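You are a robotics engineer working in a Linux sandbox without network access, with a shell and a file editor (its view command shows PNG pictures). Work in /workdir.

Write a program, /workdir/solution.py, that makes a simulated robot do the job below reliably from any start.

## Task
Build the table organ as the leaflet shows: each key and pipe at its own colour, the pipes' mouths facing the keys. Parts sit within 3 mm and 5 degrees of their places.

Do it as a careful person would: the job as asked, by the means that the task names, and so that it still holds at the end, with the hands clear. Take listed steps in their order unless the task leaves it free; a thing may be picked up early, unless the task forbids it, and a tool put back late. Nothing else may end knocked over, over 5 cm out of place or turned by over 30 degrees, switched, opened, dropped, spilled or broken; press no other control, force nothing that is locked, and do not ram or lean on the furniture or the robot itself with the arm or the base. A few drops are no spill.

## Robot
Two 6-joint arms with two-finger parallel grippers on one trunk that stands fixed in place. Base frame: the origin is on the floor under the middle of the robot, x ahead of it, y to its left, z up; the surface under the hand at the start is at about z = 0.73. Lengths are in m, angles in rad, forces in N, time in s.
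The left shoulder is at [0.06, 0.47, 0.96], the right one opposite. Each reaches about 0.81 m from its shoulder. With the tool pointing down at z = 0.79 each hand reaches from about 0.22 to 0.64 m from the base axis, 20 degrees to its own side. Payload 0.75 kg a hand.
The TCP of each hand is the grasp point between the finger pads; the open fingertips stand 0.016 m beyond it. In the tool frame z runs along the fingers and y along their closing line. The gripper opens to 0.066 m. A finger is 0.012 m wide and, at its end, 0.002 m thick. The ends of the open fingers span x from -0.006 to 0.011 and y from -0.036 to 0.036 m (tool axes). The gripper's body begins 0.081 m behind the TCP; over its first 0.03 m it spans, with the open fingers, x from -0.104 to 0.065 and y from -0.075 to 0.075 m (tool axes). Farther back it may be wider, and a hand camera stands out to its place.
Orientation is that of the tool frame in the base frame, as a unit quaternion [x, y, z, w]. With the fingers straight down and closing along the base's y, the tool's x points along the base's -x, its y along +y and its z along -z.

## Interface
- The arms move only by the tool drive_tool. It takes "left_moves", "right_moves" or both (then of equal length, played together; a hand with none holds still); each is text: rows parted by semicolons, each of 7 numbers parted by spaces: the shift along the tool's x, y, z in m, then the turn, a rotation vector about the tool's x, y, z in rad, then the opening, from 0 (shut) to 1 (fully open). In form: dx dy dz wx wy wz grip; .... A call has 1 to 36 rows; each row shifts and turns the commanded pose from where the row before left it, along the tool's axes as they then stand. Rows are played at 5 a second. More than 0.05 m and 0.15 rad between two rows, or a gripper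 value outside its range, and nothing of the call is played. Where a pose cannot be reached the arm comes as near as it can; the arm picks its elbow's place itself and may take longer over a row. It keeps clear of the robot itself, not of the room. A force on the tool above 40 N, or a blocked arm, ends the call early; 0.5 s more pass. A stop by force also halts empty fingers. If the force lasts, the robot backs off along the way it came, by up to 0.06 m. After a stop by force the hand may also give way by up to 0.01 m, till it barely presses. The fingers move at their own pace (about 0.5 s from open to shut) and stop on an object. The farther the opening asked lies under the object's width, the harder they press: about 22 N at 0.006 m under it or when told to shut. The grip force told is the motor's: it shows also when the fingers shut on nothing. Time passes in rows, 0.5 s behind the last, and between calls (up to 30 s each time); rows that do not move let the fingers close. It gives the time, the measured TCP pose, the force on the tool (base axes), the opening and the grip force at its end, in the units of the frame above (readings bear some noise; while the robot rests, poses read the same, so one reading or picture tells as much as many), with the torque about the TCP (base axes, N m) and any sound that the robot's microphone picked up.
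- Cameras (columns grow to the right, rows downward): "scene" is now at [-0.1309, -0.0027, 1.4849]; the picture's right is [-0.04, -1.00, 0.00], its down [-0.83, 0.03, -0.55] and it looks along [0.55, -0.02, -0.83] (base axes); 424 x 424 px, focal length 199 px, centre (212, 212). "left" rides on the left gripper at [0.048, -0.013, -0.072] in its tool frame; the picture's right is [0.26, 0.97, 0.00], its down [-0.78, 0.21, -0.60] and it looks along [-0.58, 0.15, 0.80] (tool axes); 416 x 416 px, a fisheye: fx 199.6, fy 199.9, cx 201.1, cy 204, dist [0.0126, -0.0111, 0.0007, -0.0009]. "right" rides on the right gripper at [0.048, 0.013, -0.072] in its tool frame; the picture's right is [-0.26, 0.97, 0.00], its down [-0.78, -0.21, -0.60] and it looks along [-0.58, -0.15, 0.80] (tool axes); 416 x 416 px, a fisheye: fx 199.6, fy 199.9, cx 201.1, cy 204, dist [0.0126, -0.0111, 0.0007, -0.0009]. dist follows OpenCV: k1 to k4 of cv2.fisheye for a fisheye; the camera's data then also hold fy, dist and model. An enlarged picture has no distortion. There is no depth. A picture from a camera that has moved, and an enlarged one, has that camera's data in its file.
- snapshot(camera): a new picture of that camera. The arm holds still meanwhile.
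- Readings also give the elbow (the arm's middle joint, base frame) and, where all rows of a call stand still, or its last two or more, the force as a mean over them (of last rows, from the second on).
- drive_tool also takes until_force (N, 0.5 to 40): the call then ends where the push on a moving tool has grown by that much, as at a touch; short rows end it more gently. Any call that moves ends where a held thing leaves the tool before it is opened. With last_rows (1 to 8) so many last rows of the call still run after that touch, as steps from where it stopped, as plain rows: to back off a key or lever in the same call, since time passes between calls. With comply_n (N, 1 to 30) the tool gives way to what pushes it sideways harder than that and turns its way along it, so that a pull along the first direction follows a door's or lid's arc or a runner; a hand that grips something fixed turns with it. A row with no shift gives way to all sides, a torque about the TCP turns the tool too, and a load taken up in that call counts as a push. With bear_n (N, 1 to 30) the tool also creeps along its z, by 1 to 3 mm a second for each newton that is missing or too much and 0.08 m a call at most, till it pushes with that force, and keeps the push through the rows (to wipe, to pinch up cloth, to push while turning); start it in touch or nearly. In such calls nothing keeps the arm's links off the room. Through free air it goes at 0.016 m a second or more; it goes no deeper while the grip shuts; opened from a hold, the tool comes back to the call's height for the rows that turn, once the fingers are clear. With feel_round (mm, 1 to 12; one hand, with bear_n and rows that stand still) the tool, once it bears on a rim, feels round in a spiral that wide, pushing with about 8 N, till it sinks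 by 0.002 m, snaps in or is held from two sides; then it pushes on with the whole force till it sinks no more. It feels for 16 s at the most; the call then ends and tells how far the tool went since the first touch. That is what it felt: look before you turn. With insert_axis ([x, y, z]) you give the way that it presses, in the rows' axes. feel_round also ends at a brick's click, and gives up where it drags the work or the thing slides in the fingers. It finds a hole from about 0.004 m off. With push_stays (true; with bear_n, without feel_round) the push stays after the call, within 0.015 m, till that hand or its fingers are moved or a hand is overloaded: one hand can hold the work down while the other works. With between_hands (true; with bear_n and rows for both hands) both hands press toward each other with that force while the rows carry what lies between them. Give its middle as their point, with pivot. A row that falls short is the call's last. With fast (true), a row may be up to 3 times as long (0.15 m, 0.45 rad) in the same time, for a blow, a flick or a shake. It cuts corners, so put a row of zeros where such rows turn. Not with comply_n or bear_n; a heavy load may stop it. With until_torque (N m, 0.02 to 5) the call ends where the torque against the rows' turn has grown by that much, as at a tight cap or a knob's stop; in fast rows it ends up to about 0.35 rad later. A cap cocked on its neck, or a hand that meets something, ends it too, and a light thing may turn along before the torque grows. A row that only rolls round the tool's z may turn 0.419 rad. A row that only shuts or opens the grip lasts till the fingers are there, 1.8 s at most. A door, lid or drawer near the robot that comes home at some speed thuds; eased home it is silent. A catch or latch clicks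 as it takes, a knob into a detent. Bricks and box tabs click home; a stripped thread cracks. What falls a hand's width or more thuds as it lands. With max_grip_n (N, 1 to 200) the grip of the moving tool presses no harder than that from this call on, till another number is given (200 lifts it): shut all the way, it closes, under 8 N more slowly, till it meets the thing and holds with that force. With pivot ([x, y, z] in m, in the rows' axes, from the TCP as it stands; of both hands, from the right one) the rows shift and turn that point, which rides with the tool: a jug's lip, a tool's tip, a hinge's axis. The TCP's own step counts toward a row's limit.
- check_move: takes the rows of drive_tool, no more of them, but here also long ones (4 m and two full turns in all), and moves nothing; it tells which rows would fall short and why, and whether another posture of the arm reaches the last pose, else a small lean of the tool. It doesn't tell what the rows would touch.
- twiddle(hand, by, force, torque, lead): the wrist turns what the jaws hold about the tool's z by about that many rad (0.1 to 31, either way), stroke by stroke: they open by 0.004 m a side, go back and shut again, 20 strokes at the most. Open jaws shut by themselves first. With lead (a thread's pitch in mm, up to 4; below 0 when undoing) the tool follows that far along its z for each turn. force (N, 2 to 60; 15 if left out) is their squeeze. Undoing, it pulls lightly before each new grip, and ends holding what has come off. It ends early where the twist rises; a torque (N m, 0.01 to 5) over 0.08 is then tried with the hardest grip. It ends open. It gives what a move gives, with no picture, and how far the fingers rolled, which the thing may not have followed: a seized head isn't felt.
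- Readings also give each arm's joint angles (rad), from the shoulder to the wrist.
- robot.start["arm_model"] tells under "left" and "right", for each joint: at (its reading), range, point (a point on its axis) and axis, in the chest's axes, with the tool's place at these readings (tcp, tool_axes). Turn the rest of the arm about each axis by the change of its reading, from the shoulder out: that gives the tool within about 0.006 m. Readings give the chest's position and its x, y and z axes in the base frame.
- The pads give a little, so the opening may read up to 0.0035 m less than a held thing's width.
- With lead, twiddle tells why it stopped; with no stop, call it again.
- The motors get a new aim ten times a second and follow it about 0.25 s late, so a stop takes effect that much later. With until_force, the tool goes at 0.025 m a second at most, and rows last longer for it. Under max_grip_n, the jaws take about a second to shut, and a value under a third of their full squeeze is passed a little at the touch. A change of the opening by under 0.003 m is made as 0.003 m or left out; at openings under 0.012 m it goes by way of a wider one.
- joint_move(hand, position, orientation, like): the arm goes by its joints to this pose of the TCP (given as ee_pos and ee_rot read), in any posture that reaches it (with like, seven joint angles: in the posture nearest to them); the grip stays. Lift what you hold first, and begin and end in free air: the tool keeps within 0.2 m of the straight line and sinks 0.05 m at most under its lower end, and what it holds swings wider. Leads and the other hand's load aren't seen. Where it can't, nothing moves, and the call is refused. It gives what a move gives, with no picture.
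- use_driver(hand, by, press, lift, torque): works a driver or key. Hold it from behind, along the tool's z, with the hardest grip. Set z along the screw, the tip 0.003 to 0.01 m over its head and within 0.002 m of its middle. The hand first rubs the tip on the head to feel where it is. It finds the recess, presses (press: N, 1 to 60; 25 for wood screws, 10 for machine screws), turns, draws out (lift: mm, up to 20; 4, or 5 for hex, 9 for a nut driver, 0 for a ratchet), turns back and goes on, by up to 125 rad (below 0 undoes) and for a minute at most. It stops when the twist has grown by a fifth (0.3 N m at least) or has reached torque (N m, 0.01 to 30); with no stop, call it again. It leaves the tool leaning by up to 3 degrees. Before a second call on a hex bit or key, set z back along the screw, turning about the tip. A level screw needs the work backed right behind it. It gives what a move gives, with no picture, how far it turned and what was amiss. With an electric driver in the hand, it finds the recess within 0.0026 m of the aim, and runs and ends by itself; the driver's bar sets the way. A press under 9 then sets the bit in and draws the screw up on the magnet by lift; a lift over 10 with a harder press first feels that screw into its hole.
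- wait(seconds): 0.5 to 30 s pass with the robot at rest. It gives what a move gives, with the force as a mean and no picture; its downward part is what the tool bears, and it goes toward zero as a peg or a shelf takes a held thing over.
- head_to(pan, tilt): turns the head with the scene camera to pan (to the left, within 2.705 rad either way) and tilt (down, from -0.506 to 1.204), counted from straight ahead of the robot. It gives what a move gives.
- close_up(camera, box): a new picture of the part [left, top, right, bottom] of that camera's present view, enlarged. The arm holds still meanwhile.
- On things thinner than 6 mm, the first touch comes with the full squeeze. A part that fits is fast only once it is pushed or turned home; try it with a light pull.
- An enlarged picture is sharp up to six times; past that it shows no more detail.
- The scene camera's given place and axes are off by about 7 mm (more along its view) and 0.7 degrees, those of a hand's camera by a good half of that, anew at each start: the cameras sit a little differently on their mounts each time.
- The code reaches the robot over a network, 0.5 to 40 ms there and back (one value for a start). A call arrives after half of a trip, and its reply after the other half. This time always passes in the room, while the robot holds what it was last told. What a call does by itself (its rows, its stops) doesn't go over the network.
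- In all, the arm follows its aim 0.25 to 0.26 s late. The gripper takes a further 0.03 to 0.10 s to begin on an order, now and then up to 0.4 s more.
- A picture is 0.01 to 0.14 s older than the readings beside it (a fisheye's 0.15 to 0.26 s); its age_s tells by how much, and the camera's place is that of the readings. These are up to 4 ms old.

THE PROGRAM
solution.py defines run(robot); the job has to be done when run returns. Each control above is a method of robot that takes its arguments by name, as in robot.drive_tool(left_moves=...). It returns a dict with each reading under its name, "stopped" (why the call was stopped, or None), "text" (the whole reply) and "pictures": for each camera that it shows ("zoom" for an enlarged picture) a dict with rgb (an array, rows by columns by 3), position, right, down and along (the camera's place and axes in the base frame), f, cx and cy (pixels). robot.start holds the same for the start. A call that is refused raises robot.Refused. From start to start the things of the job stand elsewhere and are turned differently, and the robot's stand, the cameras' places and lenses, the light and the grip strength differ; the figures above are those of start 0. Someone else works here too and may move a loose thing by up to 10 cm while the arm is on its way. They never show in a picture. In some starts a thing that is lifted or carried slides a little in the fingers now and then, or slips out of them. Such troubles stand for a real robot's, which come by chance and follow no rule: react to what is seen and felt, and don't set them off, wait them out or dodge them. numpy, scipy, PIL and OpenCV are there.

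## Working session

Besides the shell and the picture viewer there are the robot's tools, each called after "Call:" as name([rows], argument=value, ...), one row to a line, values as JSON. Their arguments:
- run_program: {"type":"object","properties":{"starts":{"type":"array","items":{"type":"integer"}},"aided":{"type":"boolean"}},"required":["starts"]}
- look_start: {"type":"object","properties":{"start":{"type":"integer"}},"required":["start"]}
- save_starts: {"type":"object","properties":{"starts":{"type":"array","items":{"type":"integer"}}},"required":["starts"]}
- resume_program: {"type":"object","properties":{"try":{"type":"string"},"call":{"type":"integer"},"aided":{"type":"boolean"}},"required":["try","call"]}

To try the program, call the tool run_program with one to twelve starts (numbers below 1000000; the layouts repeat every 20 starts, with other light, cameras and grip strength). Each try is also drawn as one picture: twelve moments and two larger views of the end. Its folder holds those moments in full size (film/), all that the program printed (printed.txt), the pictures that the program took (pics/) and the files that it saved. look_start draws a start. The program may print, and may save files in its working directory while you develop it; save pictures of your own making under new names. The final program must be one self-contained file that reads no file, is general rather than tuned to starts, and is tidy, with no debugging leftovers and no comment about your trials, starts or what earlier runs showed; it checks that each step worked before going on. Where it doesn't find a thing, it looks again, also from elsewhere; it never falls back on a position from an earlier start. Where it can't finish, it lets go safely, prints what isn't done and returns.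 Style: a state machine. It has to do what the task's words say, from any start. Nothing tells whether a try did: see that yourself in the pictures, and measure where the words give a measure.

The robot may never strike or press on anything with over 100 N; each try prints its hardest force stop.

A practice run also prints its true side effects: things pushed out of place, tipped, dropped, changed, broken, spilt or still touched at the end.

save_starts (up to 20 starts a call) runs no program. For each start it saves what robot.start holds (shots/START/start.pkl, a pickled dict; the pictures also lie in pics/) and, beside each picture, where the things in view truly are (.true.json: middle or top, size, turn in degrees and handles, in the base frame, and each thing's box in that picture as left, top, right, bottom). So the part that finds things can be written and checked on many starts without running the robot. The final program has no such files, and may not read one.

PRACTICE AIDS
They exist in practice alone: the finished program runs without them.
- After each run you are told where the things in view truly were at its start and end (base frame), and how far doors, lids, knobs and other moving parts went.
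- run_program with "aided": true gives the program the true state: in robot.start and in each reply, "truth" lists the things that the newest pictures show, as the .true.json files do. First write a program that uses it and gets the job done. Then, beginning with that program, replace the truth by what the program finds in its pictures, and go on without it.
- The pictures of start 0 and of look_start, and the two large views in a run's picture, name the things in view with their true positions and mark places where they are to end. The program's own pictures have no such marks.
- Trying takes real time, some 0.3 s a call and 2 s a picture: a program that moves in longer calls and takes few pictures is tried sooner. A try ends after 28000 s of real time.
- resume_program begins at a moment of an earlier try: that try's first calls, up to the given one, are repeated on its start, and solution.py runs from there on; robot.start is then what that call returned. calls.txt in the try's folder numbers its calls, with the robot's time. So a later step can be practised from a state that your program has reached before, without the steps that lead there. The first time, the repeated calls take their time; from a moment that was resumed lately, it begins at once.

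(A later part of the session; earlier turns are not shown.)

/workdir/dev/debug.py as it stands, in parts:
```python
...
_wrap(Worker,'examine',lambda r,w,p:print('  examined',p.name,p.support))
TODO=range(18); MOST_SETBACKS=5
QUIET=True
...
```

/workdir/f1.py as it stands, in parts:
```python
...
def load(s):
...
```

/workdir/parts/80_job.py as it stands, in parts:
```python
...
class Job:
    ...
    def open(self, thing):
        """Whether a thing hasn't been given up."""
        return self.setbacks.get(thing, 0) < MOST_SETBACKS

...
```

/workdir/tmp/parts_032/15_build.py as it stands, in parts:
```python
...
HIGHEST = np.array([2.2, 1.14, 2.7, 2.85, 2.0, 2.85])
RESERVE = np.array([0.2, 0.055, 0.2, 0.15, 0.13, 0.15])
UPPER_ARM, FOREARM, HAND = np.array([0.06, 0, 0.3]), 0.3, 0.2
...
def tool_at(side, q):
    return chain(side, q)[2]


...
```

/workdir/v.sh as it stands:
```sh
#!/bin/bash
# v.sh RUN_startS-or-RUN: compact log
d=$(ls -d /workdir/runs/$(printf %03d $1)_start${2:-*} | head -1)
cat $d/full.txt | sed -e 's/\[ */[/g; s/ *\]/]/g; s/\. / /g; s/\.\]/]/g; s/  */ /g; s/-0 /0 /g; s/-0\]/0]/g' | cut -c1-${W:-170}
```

```bash
cd /workdir && ./v.sh 32 105 | grep -B9 -A6 "STOPPED" | sed -E 's/ q\[[^]]*\]//g' | cut -c1-190; grep -c STOPPED runs/03[0-2]_start*/full.txt | grep -v ":0"; grep -h STOPPED runs/03[0-2]_start*/full.txt | cut -c1-140
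```

```text
 nofit 16 red key 0.42 20
 nofit 16 red key 0.42 20
survey [16] missing [] chest [483.36 -65.61] -90.7
 STOPPED 44 joint_move stopped (left hand): the force on the tool passed its limit at 55 N (the readings are from after the stop); the commanded pose is now the measured 
Setback: the left arm was stopped: stopped (left hand): the force on the tool passed its limit at 55 N (the readings are from after the stop); the commanded pose is now t
survey [55] missing [] chest [483.38 -65.61] -90.7
calibrated [120] [array([-22., -2., -1., 53., -18., -49]), array([-11., -6., 8., 8., -22., 10])] [array([-0.6, -1 , -9.8, 1.5, 1.5, 0.1]), array([0.4, 3.3, 3.1, 1.2, -0.6
survey [123] missing [] chest [499.09 -52.97] -90.1
[126 153s] red key: right tip[0 -32 8] z[0 0.7 -0.7] x[0 -0.7 -0.7] gap16 cost1.07
 closed [141] w19.4 off [0.2 0.2 -0.1 -0.1 0.1 0.2]
runs/030_start81/full.txt:1
runs/030_start85/full.txt:2
runs/030_start87/full.txt:2
runs/030_start90/full.txt:1
runs/030_start92/full.txt:1
runs/030_start93/full.txt:1
runs/031_start100/full.txt:2
runs/031_start101/full.txt:1
runs/031_start103/full.txt:1
runs/031_start107/full.txt:1
runs/031_start108/full.txt:1
runs/031_start109/full.txt:3
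runs/031_start111/full.txt:1
runs/031_start112/full.txt:3
runs/031_start114/full.txt:1
runs/031_start118/full.txt:1
runs/032_start105/full.txt:1
runs/032_start106/full.txt:1
runs/032_start116/full.txt:1
runs/032_start120/full.txt:1
runs/032_start134/full.txt:1
  STOPPED 736 drive_tool stopped in row 2 (left hand): it sank and bears again, or is held from two sides; the commanded pose is now the mea
  STOPPED 529 drive_tool stopped in row 2 (right hand): it sank and bears again, or is held from two sides; the commanded pose is now the me
  STOPPED 593 drive_tool stopped in row 2 (right hand): it sank and bears again, or is held from two sides; the commanded pose is now the me
  STOPPED 348 joint_move stopped (right hand): the force on the tool passed its limit at 40 N (the readings are from after the stop); the co
  STOPPED 691 drive_tool stopped in row 2 (right hand): it sank and bears again, or is held from two sides; the commanded pose is now the me
  STOPPED 580 drive_tool stopped in row 2 (right hand): it sank and bears again, or is held from two sides; the commanded pose is now the me
  STOPPED 1062 joint_move stopped (left hand): the held thing left the tool; the commanded pose is now the measured one
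  STOPPED 624 drive_tool stopped in row 2 (right hand): it sank and bears again, or is held from two sides; the commanded pose is now the me
  STOPPED 2332 joint_move stopped (right hand): the arm was blocked; the commanded pose is now the measured one
  STOPPED 2848 drive_tool stopped in row 9 (right hand): the force on the tool passed its limit at 40 N (the readings are from after the sto
  STOPPED 630 drive_tool stopped in row 2 (left hand): it sank and bears again, or is held from two sides; the commanded pose is now the mea
  STOPPED 668 drive_tool stopped in row 2 (right hand): it sank and bears again, or is held from two sides; the commanded pose is now the me
  STOPPED 634 drive_tool stopped in row 2 (right hand): it sank and bears again, or is held from two sides; the commanded pose is now the me
  STOPPED 598 drive_tool stopped in row 2 (right hand): it sank and bears again, or is held from two sides; the commanded pose is now the me
  STOPPED 233 drive_tool stopped in row 7 (right hand): the held thing left the tool; the commanded pose is now the measured one
  STOPPED 527 drive_tool stopped in row 6 (right hand): the held thing left the tool; the commanded pose is now the measured one
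  STOPPED 719 drive_tool stopped in row 2 (right hand): it sank and bears again, or is held from two sides; the commanded pose is now the me
  STOPPED 808 drive_tool stopped in row 2 (left hand): it sank and bears again, or is held from two sides; the commanded pose is now the mea
  STOPPED 116 joint_move stopped (right hand): the held thing left the tool; the commanded pose is now the measured one
  STOPPED 356 drive_tool stopped in row 7 (right hand): the held thing left the tool; the commanded pose is now the measured one
  STOPPED 746 drive_tool stopped in row 2 (right hand): it sank and bears again, or is held from two sides; the commanded pose is now the me
  STOPPED 837 drive_tool stopped in row 2 (left hand): it sank and bears again, or is held from two sides; the commanded pose is now the mea
  STOPPED 647 drive_tool stopped in row 2 (right hand): it sank and bears again, or is held from two sides; the commanded pose is now the me
  STOPPED 44 joint_move stopped (left hand): the force on the tool passed its limit at 55 N (the readings are from after the stop); the comm
  STOPPED 500 joint_move stopped (right hand): the held thing left the tool; the commanded pose is now the measured one
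  STOPPED 635 drive_tool stopped in row 2 (left hand): it sank and bears again, or is held from two sides; the commanded pose is now the mea
  STOPPED 455 drive_tool stopped in row 8 (right hand): the held thing left the tool; the commanded pose is now the measured one
  STOPPED 860 drive_tool stopped in row 2 (left hand): it sank and bears again, or is held from two sides; the commanded pose is now the mea
```

```bash
cd /workdir && cat t29.py | head -20; python t29.py 32.105 left 30 50 | cut -c1-200; sed -n '30,50p' runs/032_start105/calls.txt | cut -c1-60 | tr '\n' ';'; python show.py 32.105 $(awk '$1>=16 && $1<=46 && $NF=="snapshot"{printf "%s,",$1}' runs/032_start105/calls.txt | sed 's/,$//') 3
```

```text
# t29.py RUN.START side from to : readings and commands in mm
import sys; ARG=sys.argv[:]; exec(open('show.py').read().rsplit("if __name__",1)[0])
np.set_printoptions(suppress=True,linewidth=220,precision=1)
names={int(l.split()[0]):l.split()[-1] for l in open(run+'/calls.txt')}
M=[m for m in L['moves'] if m[0]==ARG[2]]
for a,m in zip(M,M[1:]+[M[-1]]):
    side,cmd,b,r,held,n,F=a
    if int(ARG[3])<=n<=int(ARG[4]):
        T=tool_at(side,r); C=tool_at(side,m[1])
        print(n,names[n][:5],'read',T[:3,3]*1e3,'cmd-read',(C[:3,3]-T[:3,3])*1e3,'dq',((r-b)*1e3).round(0),'c-r',((m[1]-r)*1e3).round(0),'F',np.array(F))
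30 joint read [ 467.4  -96.6 1015.8] cmd-read [-0.1  2.6 34.4] dq [ -94.  -43.  -15. -833.  -49.   42.] c-r [ -1. -41. -11. -11.  -5.  -5.] F [ 2.4 -7.5 -3.2]
31 joint read [ 473.8 -100.7 1153.5] cmd-read [-4.2 10.3 37.1] dq [ -92.  -35.   -9. -846.  -42.   30.] c-r [ -2. -42. -13.  -7. -12.  -0.] F [ 2.2 -5.2 -3.6]
32 joint read [ 412.6 -122.8 1215.4] cmd-read [-6.2 12.2 35. ] dq [ -91.  -39.   -7. -843.  -48.   31.] c-r [ -4. -39. -16.  -5. -11.   3.] F [ 3.1 -5.9 -2. ]
33 joint read [ 361.7 -134.9 1167.1] cmd-read [-5.3  9.1 33.7] dq [ -94.  -33.  -12. -848.  -51.   37.] c-r [ -3. -42. -14.   1.  -7.   1.] F [ 1.2 -2.9 -3.4]
34 joint read [ 386.1  -93.7 1057.5] cmd-read [-2.7  3.6 31.6] dq [ -95.  -35.   -9. -836.  -47.   31.] c-r [ -1. -43. -14.  -4.  -6.   4.] F [ 1.1 -1.6 -3.8]
35 joint read [486.1  23.9 979.1] cmd-read [ 0.9 -0.  29.5] dq [ -94.  -37.  -14. -845.  -54.   40.] c-r [ -1. -41. -10.  -1.   1.  -2.] F [-0.6 -0.1 -5.9]
36 wait read [486.5  23.9 979.8] cmd-read [ 0.4 -0.  28.8] dq [ 0.  0. -2. -2.  0.  0.] c-r [ -1. -41.  -8.   1.   1.  -2.] F [ 0.1  0.1 -3.7]
38 joint read [ 513.3  -78.2 1060.2] cmd-read [ 0.2 -0.8 15.8] dq [ 25.  83. -33. 847. 474. 728.] c-r [  1. -11. -13.  17.   7.  -3.] F [-8.3  8.3 -0.1]
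39 joint read [ 596.6  -61.9 1062.6] cmd-read [-1.6 -0.7 15.7] dq [ 24.  83. -31. 843. 482. 746.] c-r [  2. -12. -12.  34.  -3. -27.] F [-4.1  6.7  4.4]
40 joint read [597.6 -40.8 942.7] cmd-read [ 0.3 -0.5 11.2] dq [ 26.  84. -35. 902. 466. 687.] c-r [  1. -13.  -5.  -7.   5.   8.] F [-1.2  0.7  1.1]
41 joint read [470.9 -82.1 858.5] cmd-read [ 0.  -2.1 11.5] dq [ 26.  82. -23. 848. 470. 724.] c-r [ -0. -11. -10.   5.  11.   6.] F [-0.3 -0.1  1.1]
42 wait read [468.5 -81.6 857.1] cmd-read [ 2.5 -2.5 12.9] dq [ 0.  2. -2.  2. 14.  6.] c-r [ -0. -13.  -8.   3.  -3.  -0.] F [-9.5  8.7  2.1]
44 joint read [442.  -87.4 921. ] cmd-read [0. 0. 0.] dq [  42.  -65. -125. -155.  214.  275.] c-r [0. 0. 0. 0. 0. 0.] F [ 1.9 -2.3  1.1]
45 wait read [442.  -87.4 921. ] cmd-read [0. 0. 0.] dq [0. 0. 0. 0. 0. 0.] c-r [0. 0. 0. 0. 0. 0.] F [-1.  -0.8  0.5]
46 joint read [360.5 -89.  953. ] cmd-read [ 1.6  1.4 26.3] dq [ 117. -270.  396.   -7. -171.   28.] c-r [ -2. -44.   4.  -2.  -5.   6.] F [  9.6 -11.6  -0.8]
47 joint read [ 594.6  200.4 1022.3] cmd-read [-3.1 -0.7 22.5] dq [-595. -190.   78. -128.   77. -518.] c-r [  4. -37.  -2.  -4.  -0.   1.] F [11.7 -4.3  1.1]
48 joint read [ 610.2  550.  1085.1] cmd-read [-4.4 -1.9 18.3] dq [-588. -187.   75. -129.   68. -513.] c-r [  3. -33.  -2.  -4.   3.   1.] F [9.4 2.  1.5]
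49 joint read [ 425.4  819.5 1139.7] cmd-read [-4.6 -3.8 14.8] dq [-588. -183.   70. -126.   77. -513.] c-r [  1. -32.   3.  -7.  -3.   0.] F [6.6 6.1 3.1]
50 joint read [ 345.1  716.9 1123. ] cmd-read [-3.7 -2.8  8.9] dq [   75.  -224.   211.   -97.   354. -1000.] c-r [ -1. -24.  -1.   1.   4.  -8.] F [6.1 4.6 2.1]
30 35.9 s joint_move;31 37.6 s joint_move;32 39.3 s joint_move;33 41.0 s joint_move;34 42.6 s joint_move;35 44.3 s joint_move;36 45.3 s wait;37 45.4 s snapshot;38 47.2 s joint_move;39 48.9 s joint_move;40 50.6 s joint_move;41 52.3 s joint_move;42 53.3 s wait;43 53.4 s snapshot;44 55.1 s joint_move;45 56.1 s wait;46 57.6 s joint_move;47 59.0 s joint_move;48 60.4 s joint_move;49 61.8 s joint_move;50 63.2 s joint_move;
```

View /workdir/tmp/show.png

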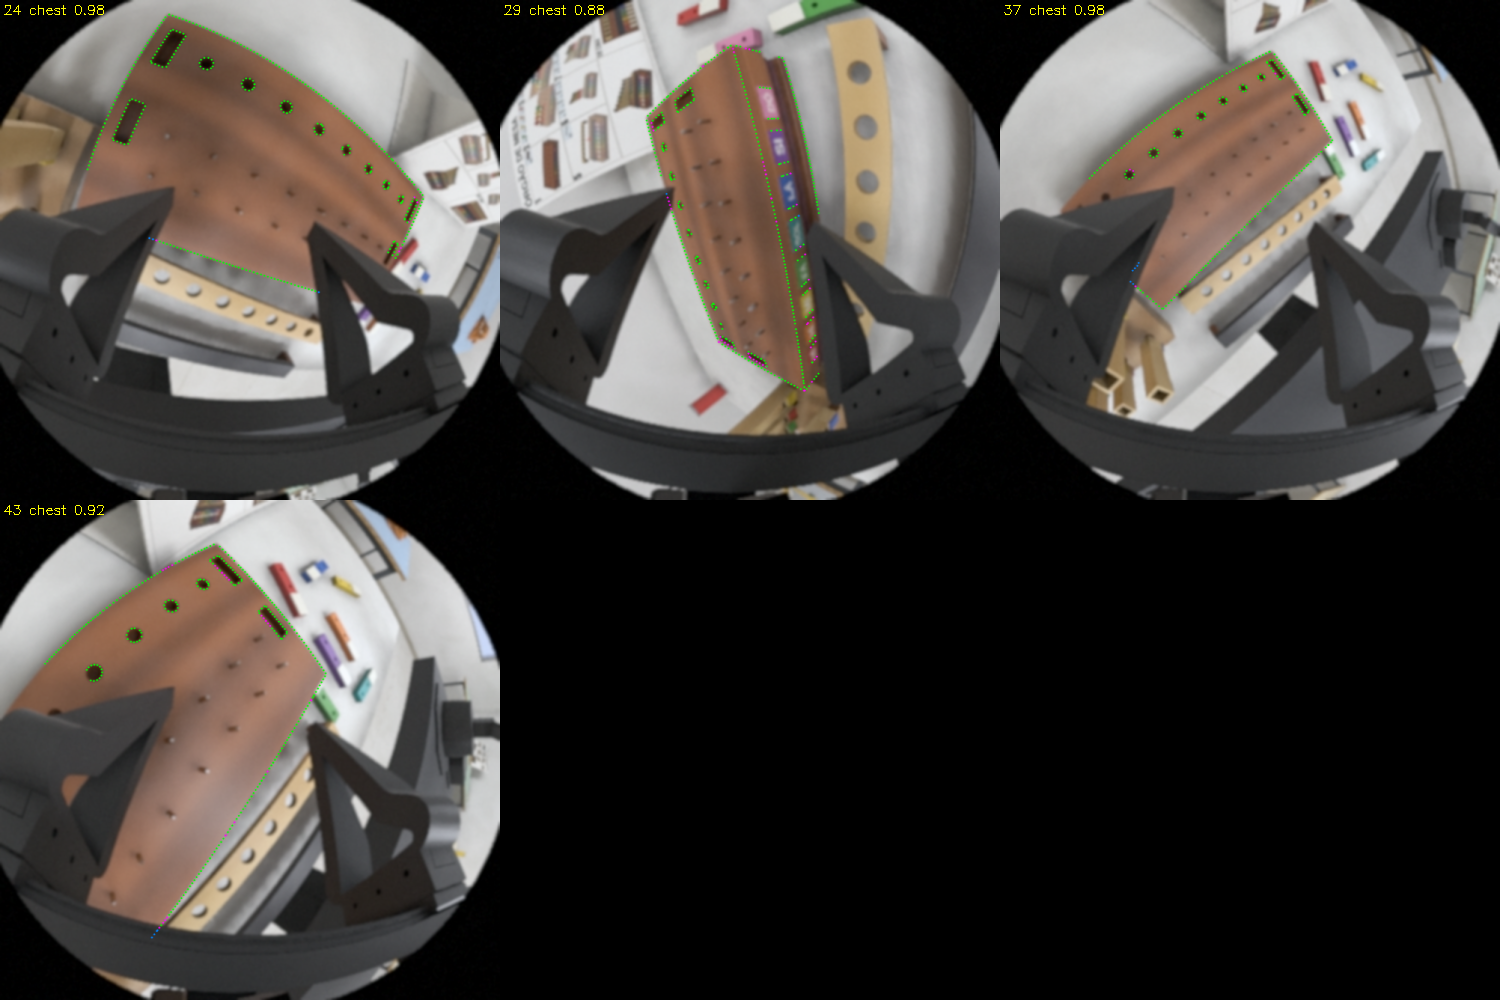

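```bash
cd /workdir && cat > t48.py <<'P'
exec(open('lib.py').read())
import re
np.set_printoptions(precision=2)
for run in sorted(glob.glob('runs/0[23][0-9]_start*')):
    try: txt=open(run+'/full.txt').read()
    except: continue
    hits=re.findall(r'STOPPED (\d+) (\w+) stopped.*?\((\w+) hand\): (the force on the tool passed its limit at \d+|the arm was blocked)',txt)
    if not hits: continue
    L=pickle.load(open(run+'/log.pkl','rb'))
    for n,kind,side,why in hits:
        m=[m for m in L['moves'] if m[5]==int(n) and m[0]==side]
        if m: m=m[0]; print(run[5:],n,kind[:5],side,why[-7:],'from',m[2],'at',m[3],'held' if m[4] else '',(tool_at(side,m[3])[:3,3]*1e3).round(0))
P
python t48.py | cut -c1-220
```

```text
022_start44 1218 drive left blocked from [0.24 0.92 0.15 0.75 1.66 0.51] at [0.24 1.03 0.15 0.76 1.71 0.51] held [ 606.  197. 1036.]
030_start87 348 joint right t at 40 from [ 1.07  1.14  0.45 -0.63  1.26 -1.86] at [ 0.78  1.03  0.69 -0.57  1.2  -1.68]  [582. -96. 854.]
031_start100 2332 joint right blocked from [-0.07  0.27  1.88  0.09  1.24  0.72] at [ 0.2   0.31  1.88 -0.08  1.12 -0.04] held [ 415. -412.  855.]
031_start100 2848 drive right t at 40 from [ 1.23  1.03  1.03 -1.45  1.16 -0.98] at [ 1.24  1.02  1.03 -1.41  1.16 -1.03] held [431.  48. 864.]
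032_start105 44 joint left t at 55 from [0.8  0.99 0.83 0.69 0.81 2.63] at [0.84 0.92 0.71 0.53 1.02 2.9 ]  [442. -87. 921.]
```

```bash
cd /workdir && python - <<'P'
exec(open('lib.py').read())
st=pickle.load(open('shots/5/start.pkl','rb'))
m=st['arm_model']['left']; 
js=m['joints'] if isinstance(m,dict) and 'joints' in m else m
print([j['range'] for j in js] if isinstance(js,list) else js)
# how far has joint 6 been read
mx=np.full(6,-9.);mn=np.full(6,9.); near=[]
for run in sorted(glob.glob('runs/03[0-9]_start*')):
    L=pickle.load(open(run+'/log.pkl','rb')); R=np.array([m[3] for m in L['moves']]); mx=np.maximum(mx,R.max(0)); mn=np.minimum(mn,R.min(0)); near.append((np.abs(R[:,5])>2.9).sum())
print(mn.round(2),mx.round(2),sum(near))
P
```

```text
{'at': [0.95679, 0.52342, 0.0, 0.9903, 0.00297, 1.64689, 0.95103], 'range': [[-3.05433, 3.05433], [-1.81514, 1.22173], [0.0, 0.0], [0.03491, 3.10669], [-3.05433, 3.05433], [-1.8326, 2.19911], [-3.05433, 3.05433]], 'point': [[0.06, 0.47, -0.048], [0.06, 0.47, 0.0], [0.06, 0.47, 0.0], [0.1761, 0.3053, 0.2301], [0.2912, 0.1421, 0.2415], [0.3487, 0.0605, 0.2472], [0.3473, 0.0619, 0.1424]], 'axis': [[0.0, 0.0, -1.0], [0.8173, 0.5762, 0.0], [0.0, 0.0, 0.0], [0.8173, 0.5762, 0.0], [-0.5753, 0.816, -0.057], [0.8174, 0.5761, -0.003], [0.0134, -0.0138, 0.9998]], 'slides': [False, False, False, False, False, False, False], 'tcp': [0.3461, 0.0632, 0.0475], 'tool_axes': [[-0.9999, 0.005, 0.0127], [0.0052, 0.9999, 0.0138], [-0.0126, 0.0138, -0.9998]]}
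[-1.25 -0.87  0.43 -2.87 -1.58 -2.89] [1.85 1.16 2.74 3.02 1.86 2.93] 4
```

```bash
cd /workdir && sed -i 's/^RESERVE = np.array(\[0.2, 0.055, 0.2, 0.15, 0.13, 0.15\])/RESERVE = np.array([0.2, 0.055, 0.2, 0.1, 0.13, 0.1])/' parts/15_build.py && sed -i 's/^TODO=range(18); MOST_SETBACKS=5/TODO=range(18)/' dev/debug.py && ./build.sh dev/debug.py dev/todo.py && cp -r parts tmp/parts_033 && python -c "
import ast;ast.parse(open('solution.py').read())" && python -m pyflakes solution.py 2>/dev/null | head; cat tmp/m1.txt tmp/m2.txt | cut -c1-120
```

```text
18:1 OK calls 1210 181s swaps 8 aside 2 ['pull [-104.  -19.]', 'pull [-110.   -0.]', 'pull [-104.  -19.]'] {} 
18:2 FAIL ['pink pipe'] calls 1298 184s swaps 10 aside 2 ['pull [-110.   -0.]', 'pull [-104.  -19.]', 'pull [-110.   -0.
18:3 OK calls 1197 175s swaps 7 aside 2 ['pull [-110.   -0.]', 'pull [-104.  -19.]', 'pull [-104.  -19.]'] {} 
0:1 FAIL ['green key'] calls 1741 151s swaps 9 aside 1 ['slip yellow key', 'slip green key', 'slip purple key'] {"the gr
0:2 OK calls 1379 107s swaps 9 aside 1 ['slip red key', 'slip green pipe', 'slip yellow pipe'] {"the red key can't be ta
9:3 FAIL ['pink pipe'] calls 1508 210s swaps 14 aside 3 ['pull [-201.   57.]', 'pull [-201.   57.]', 'pull [-201.   57.]
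```

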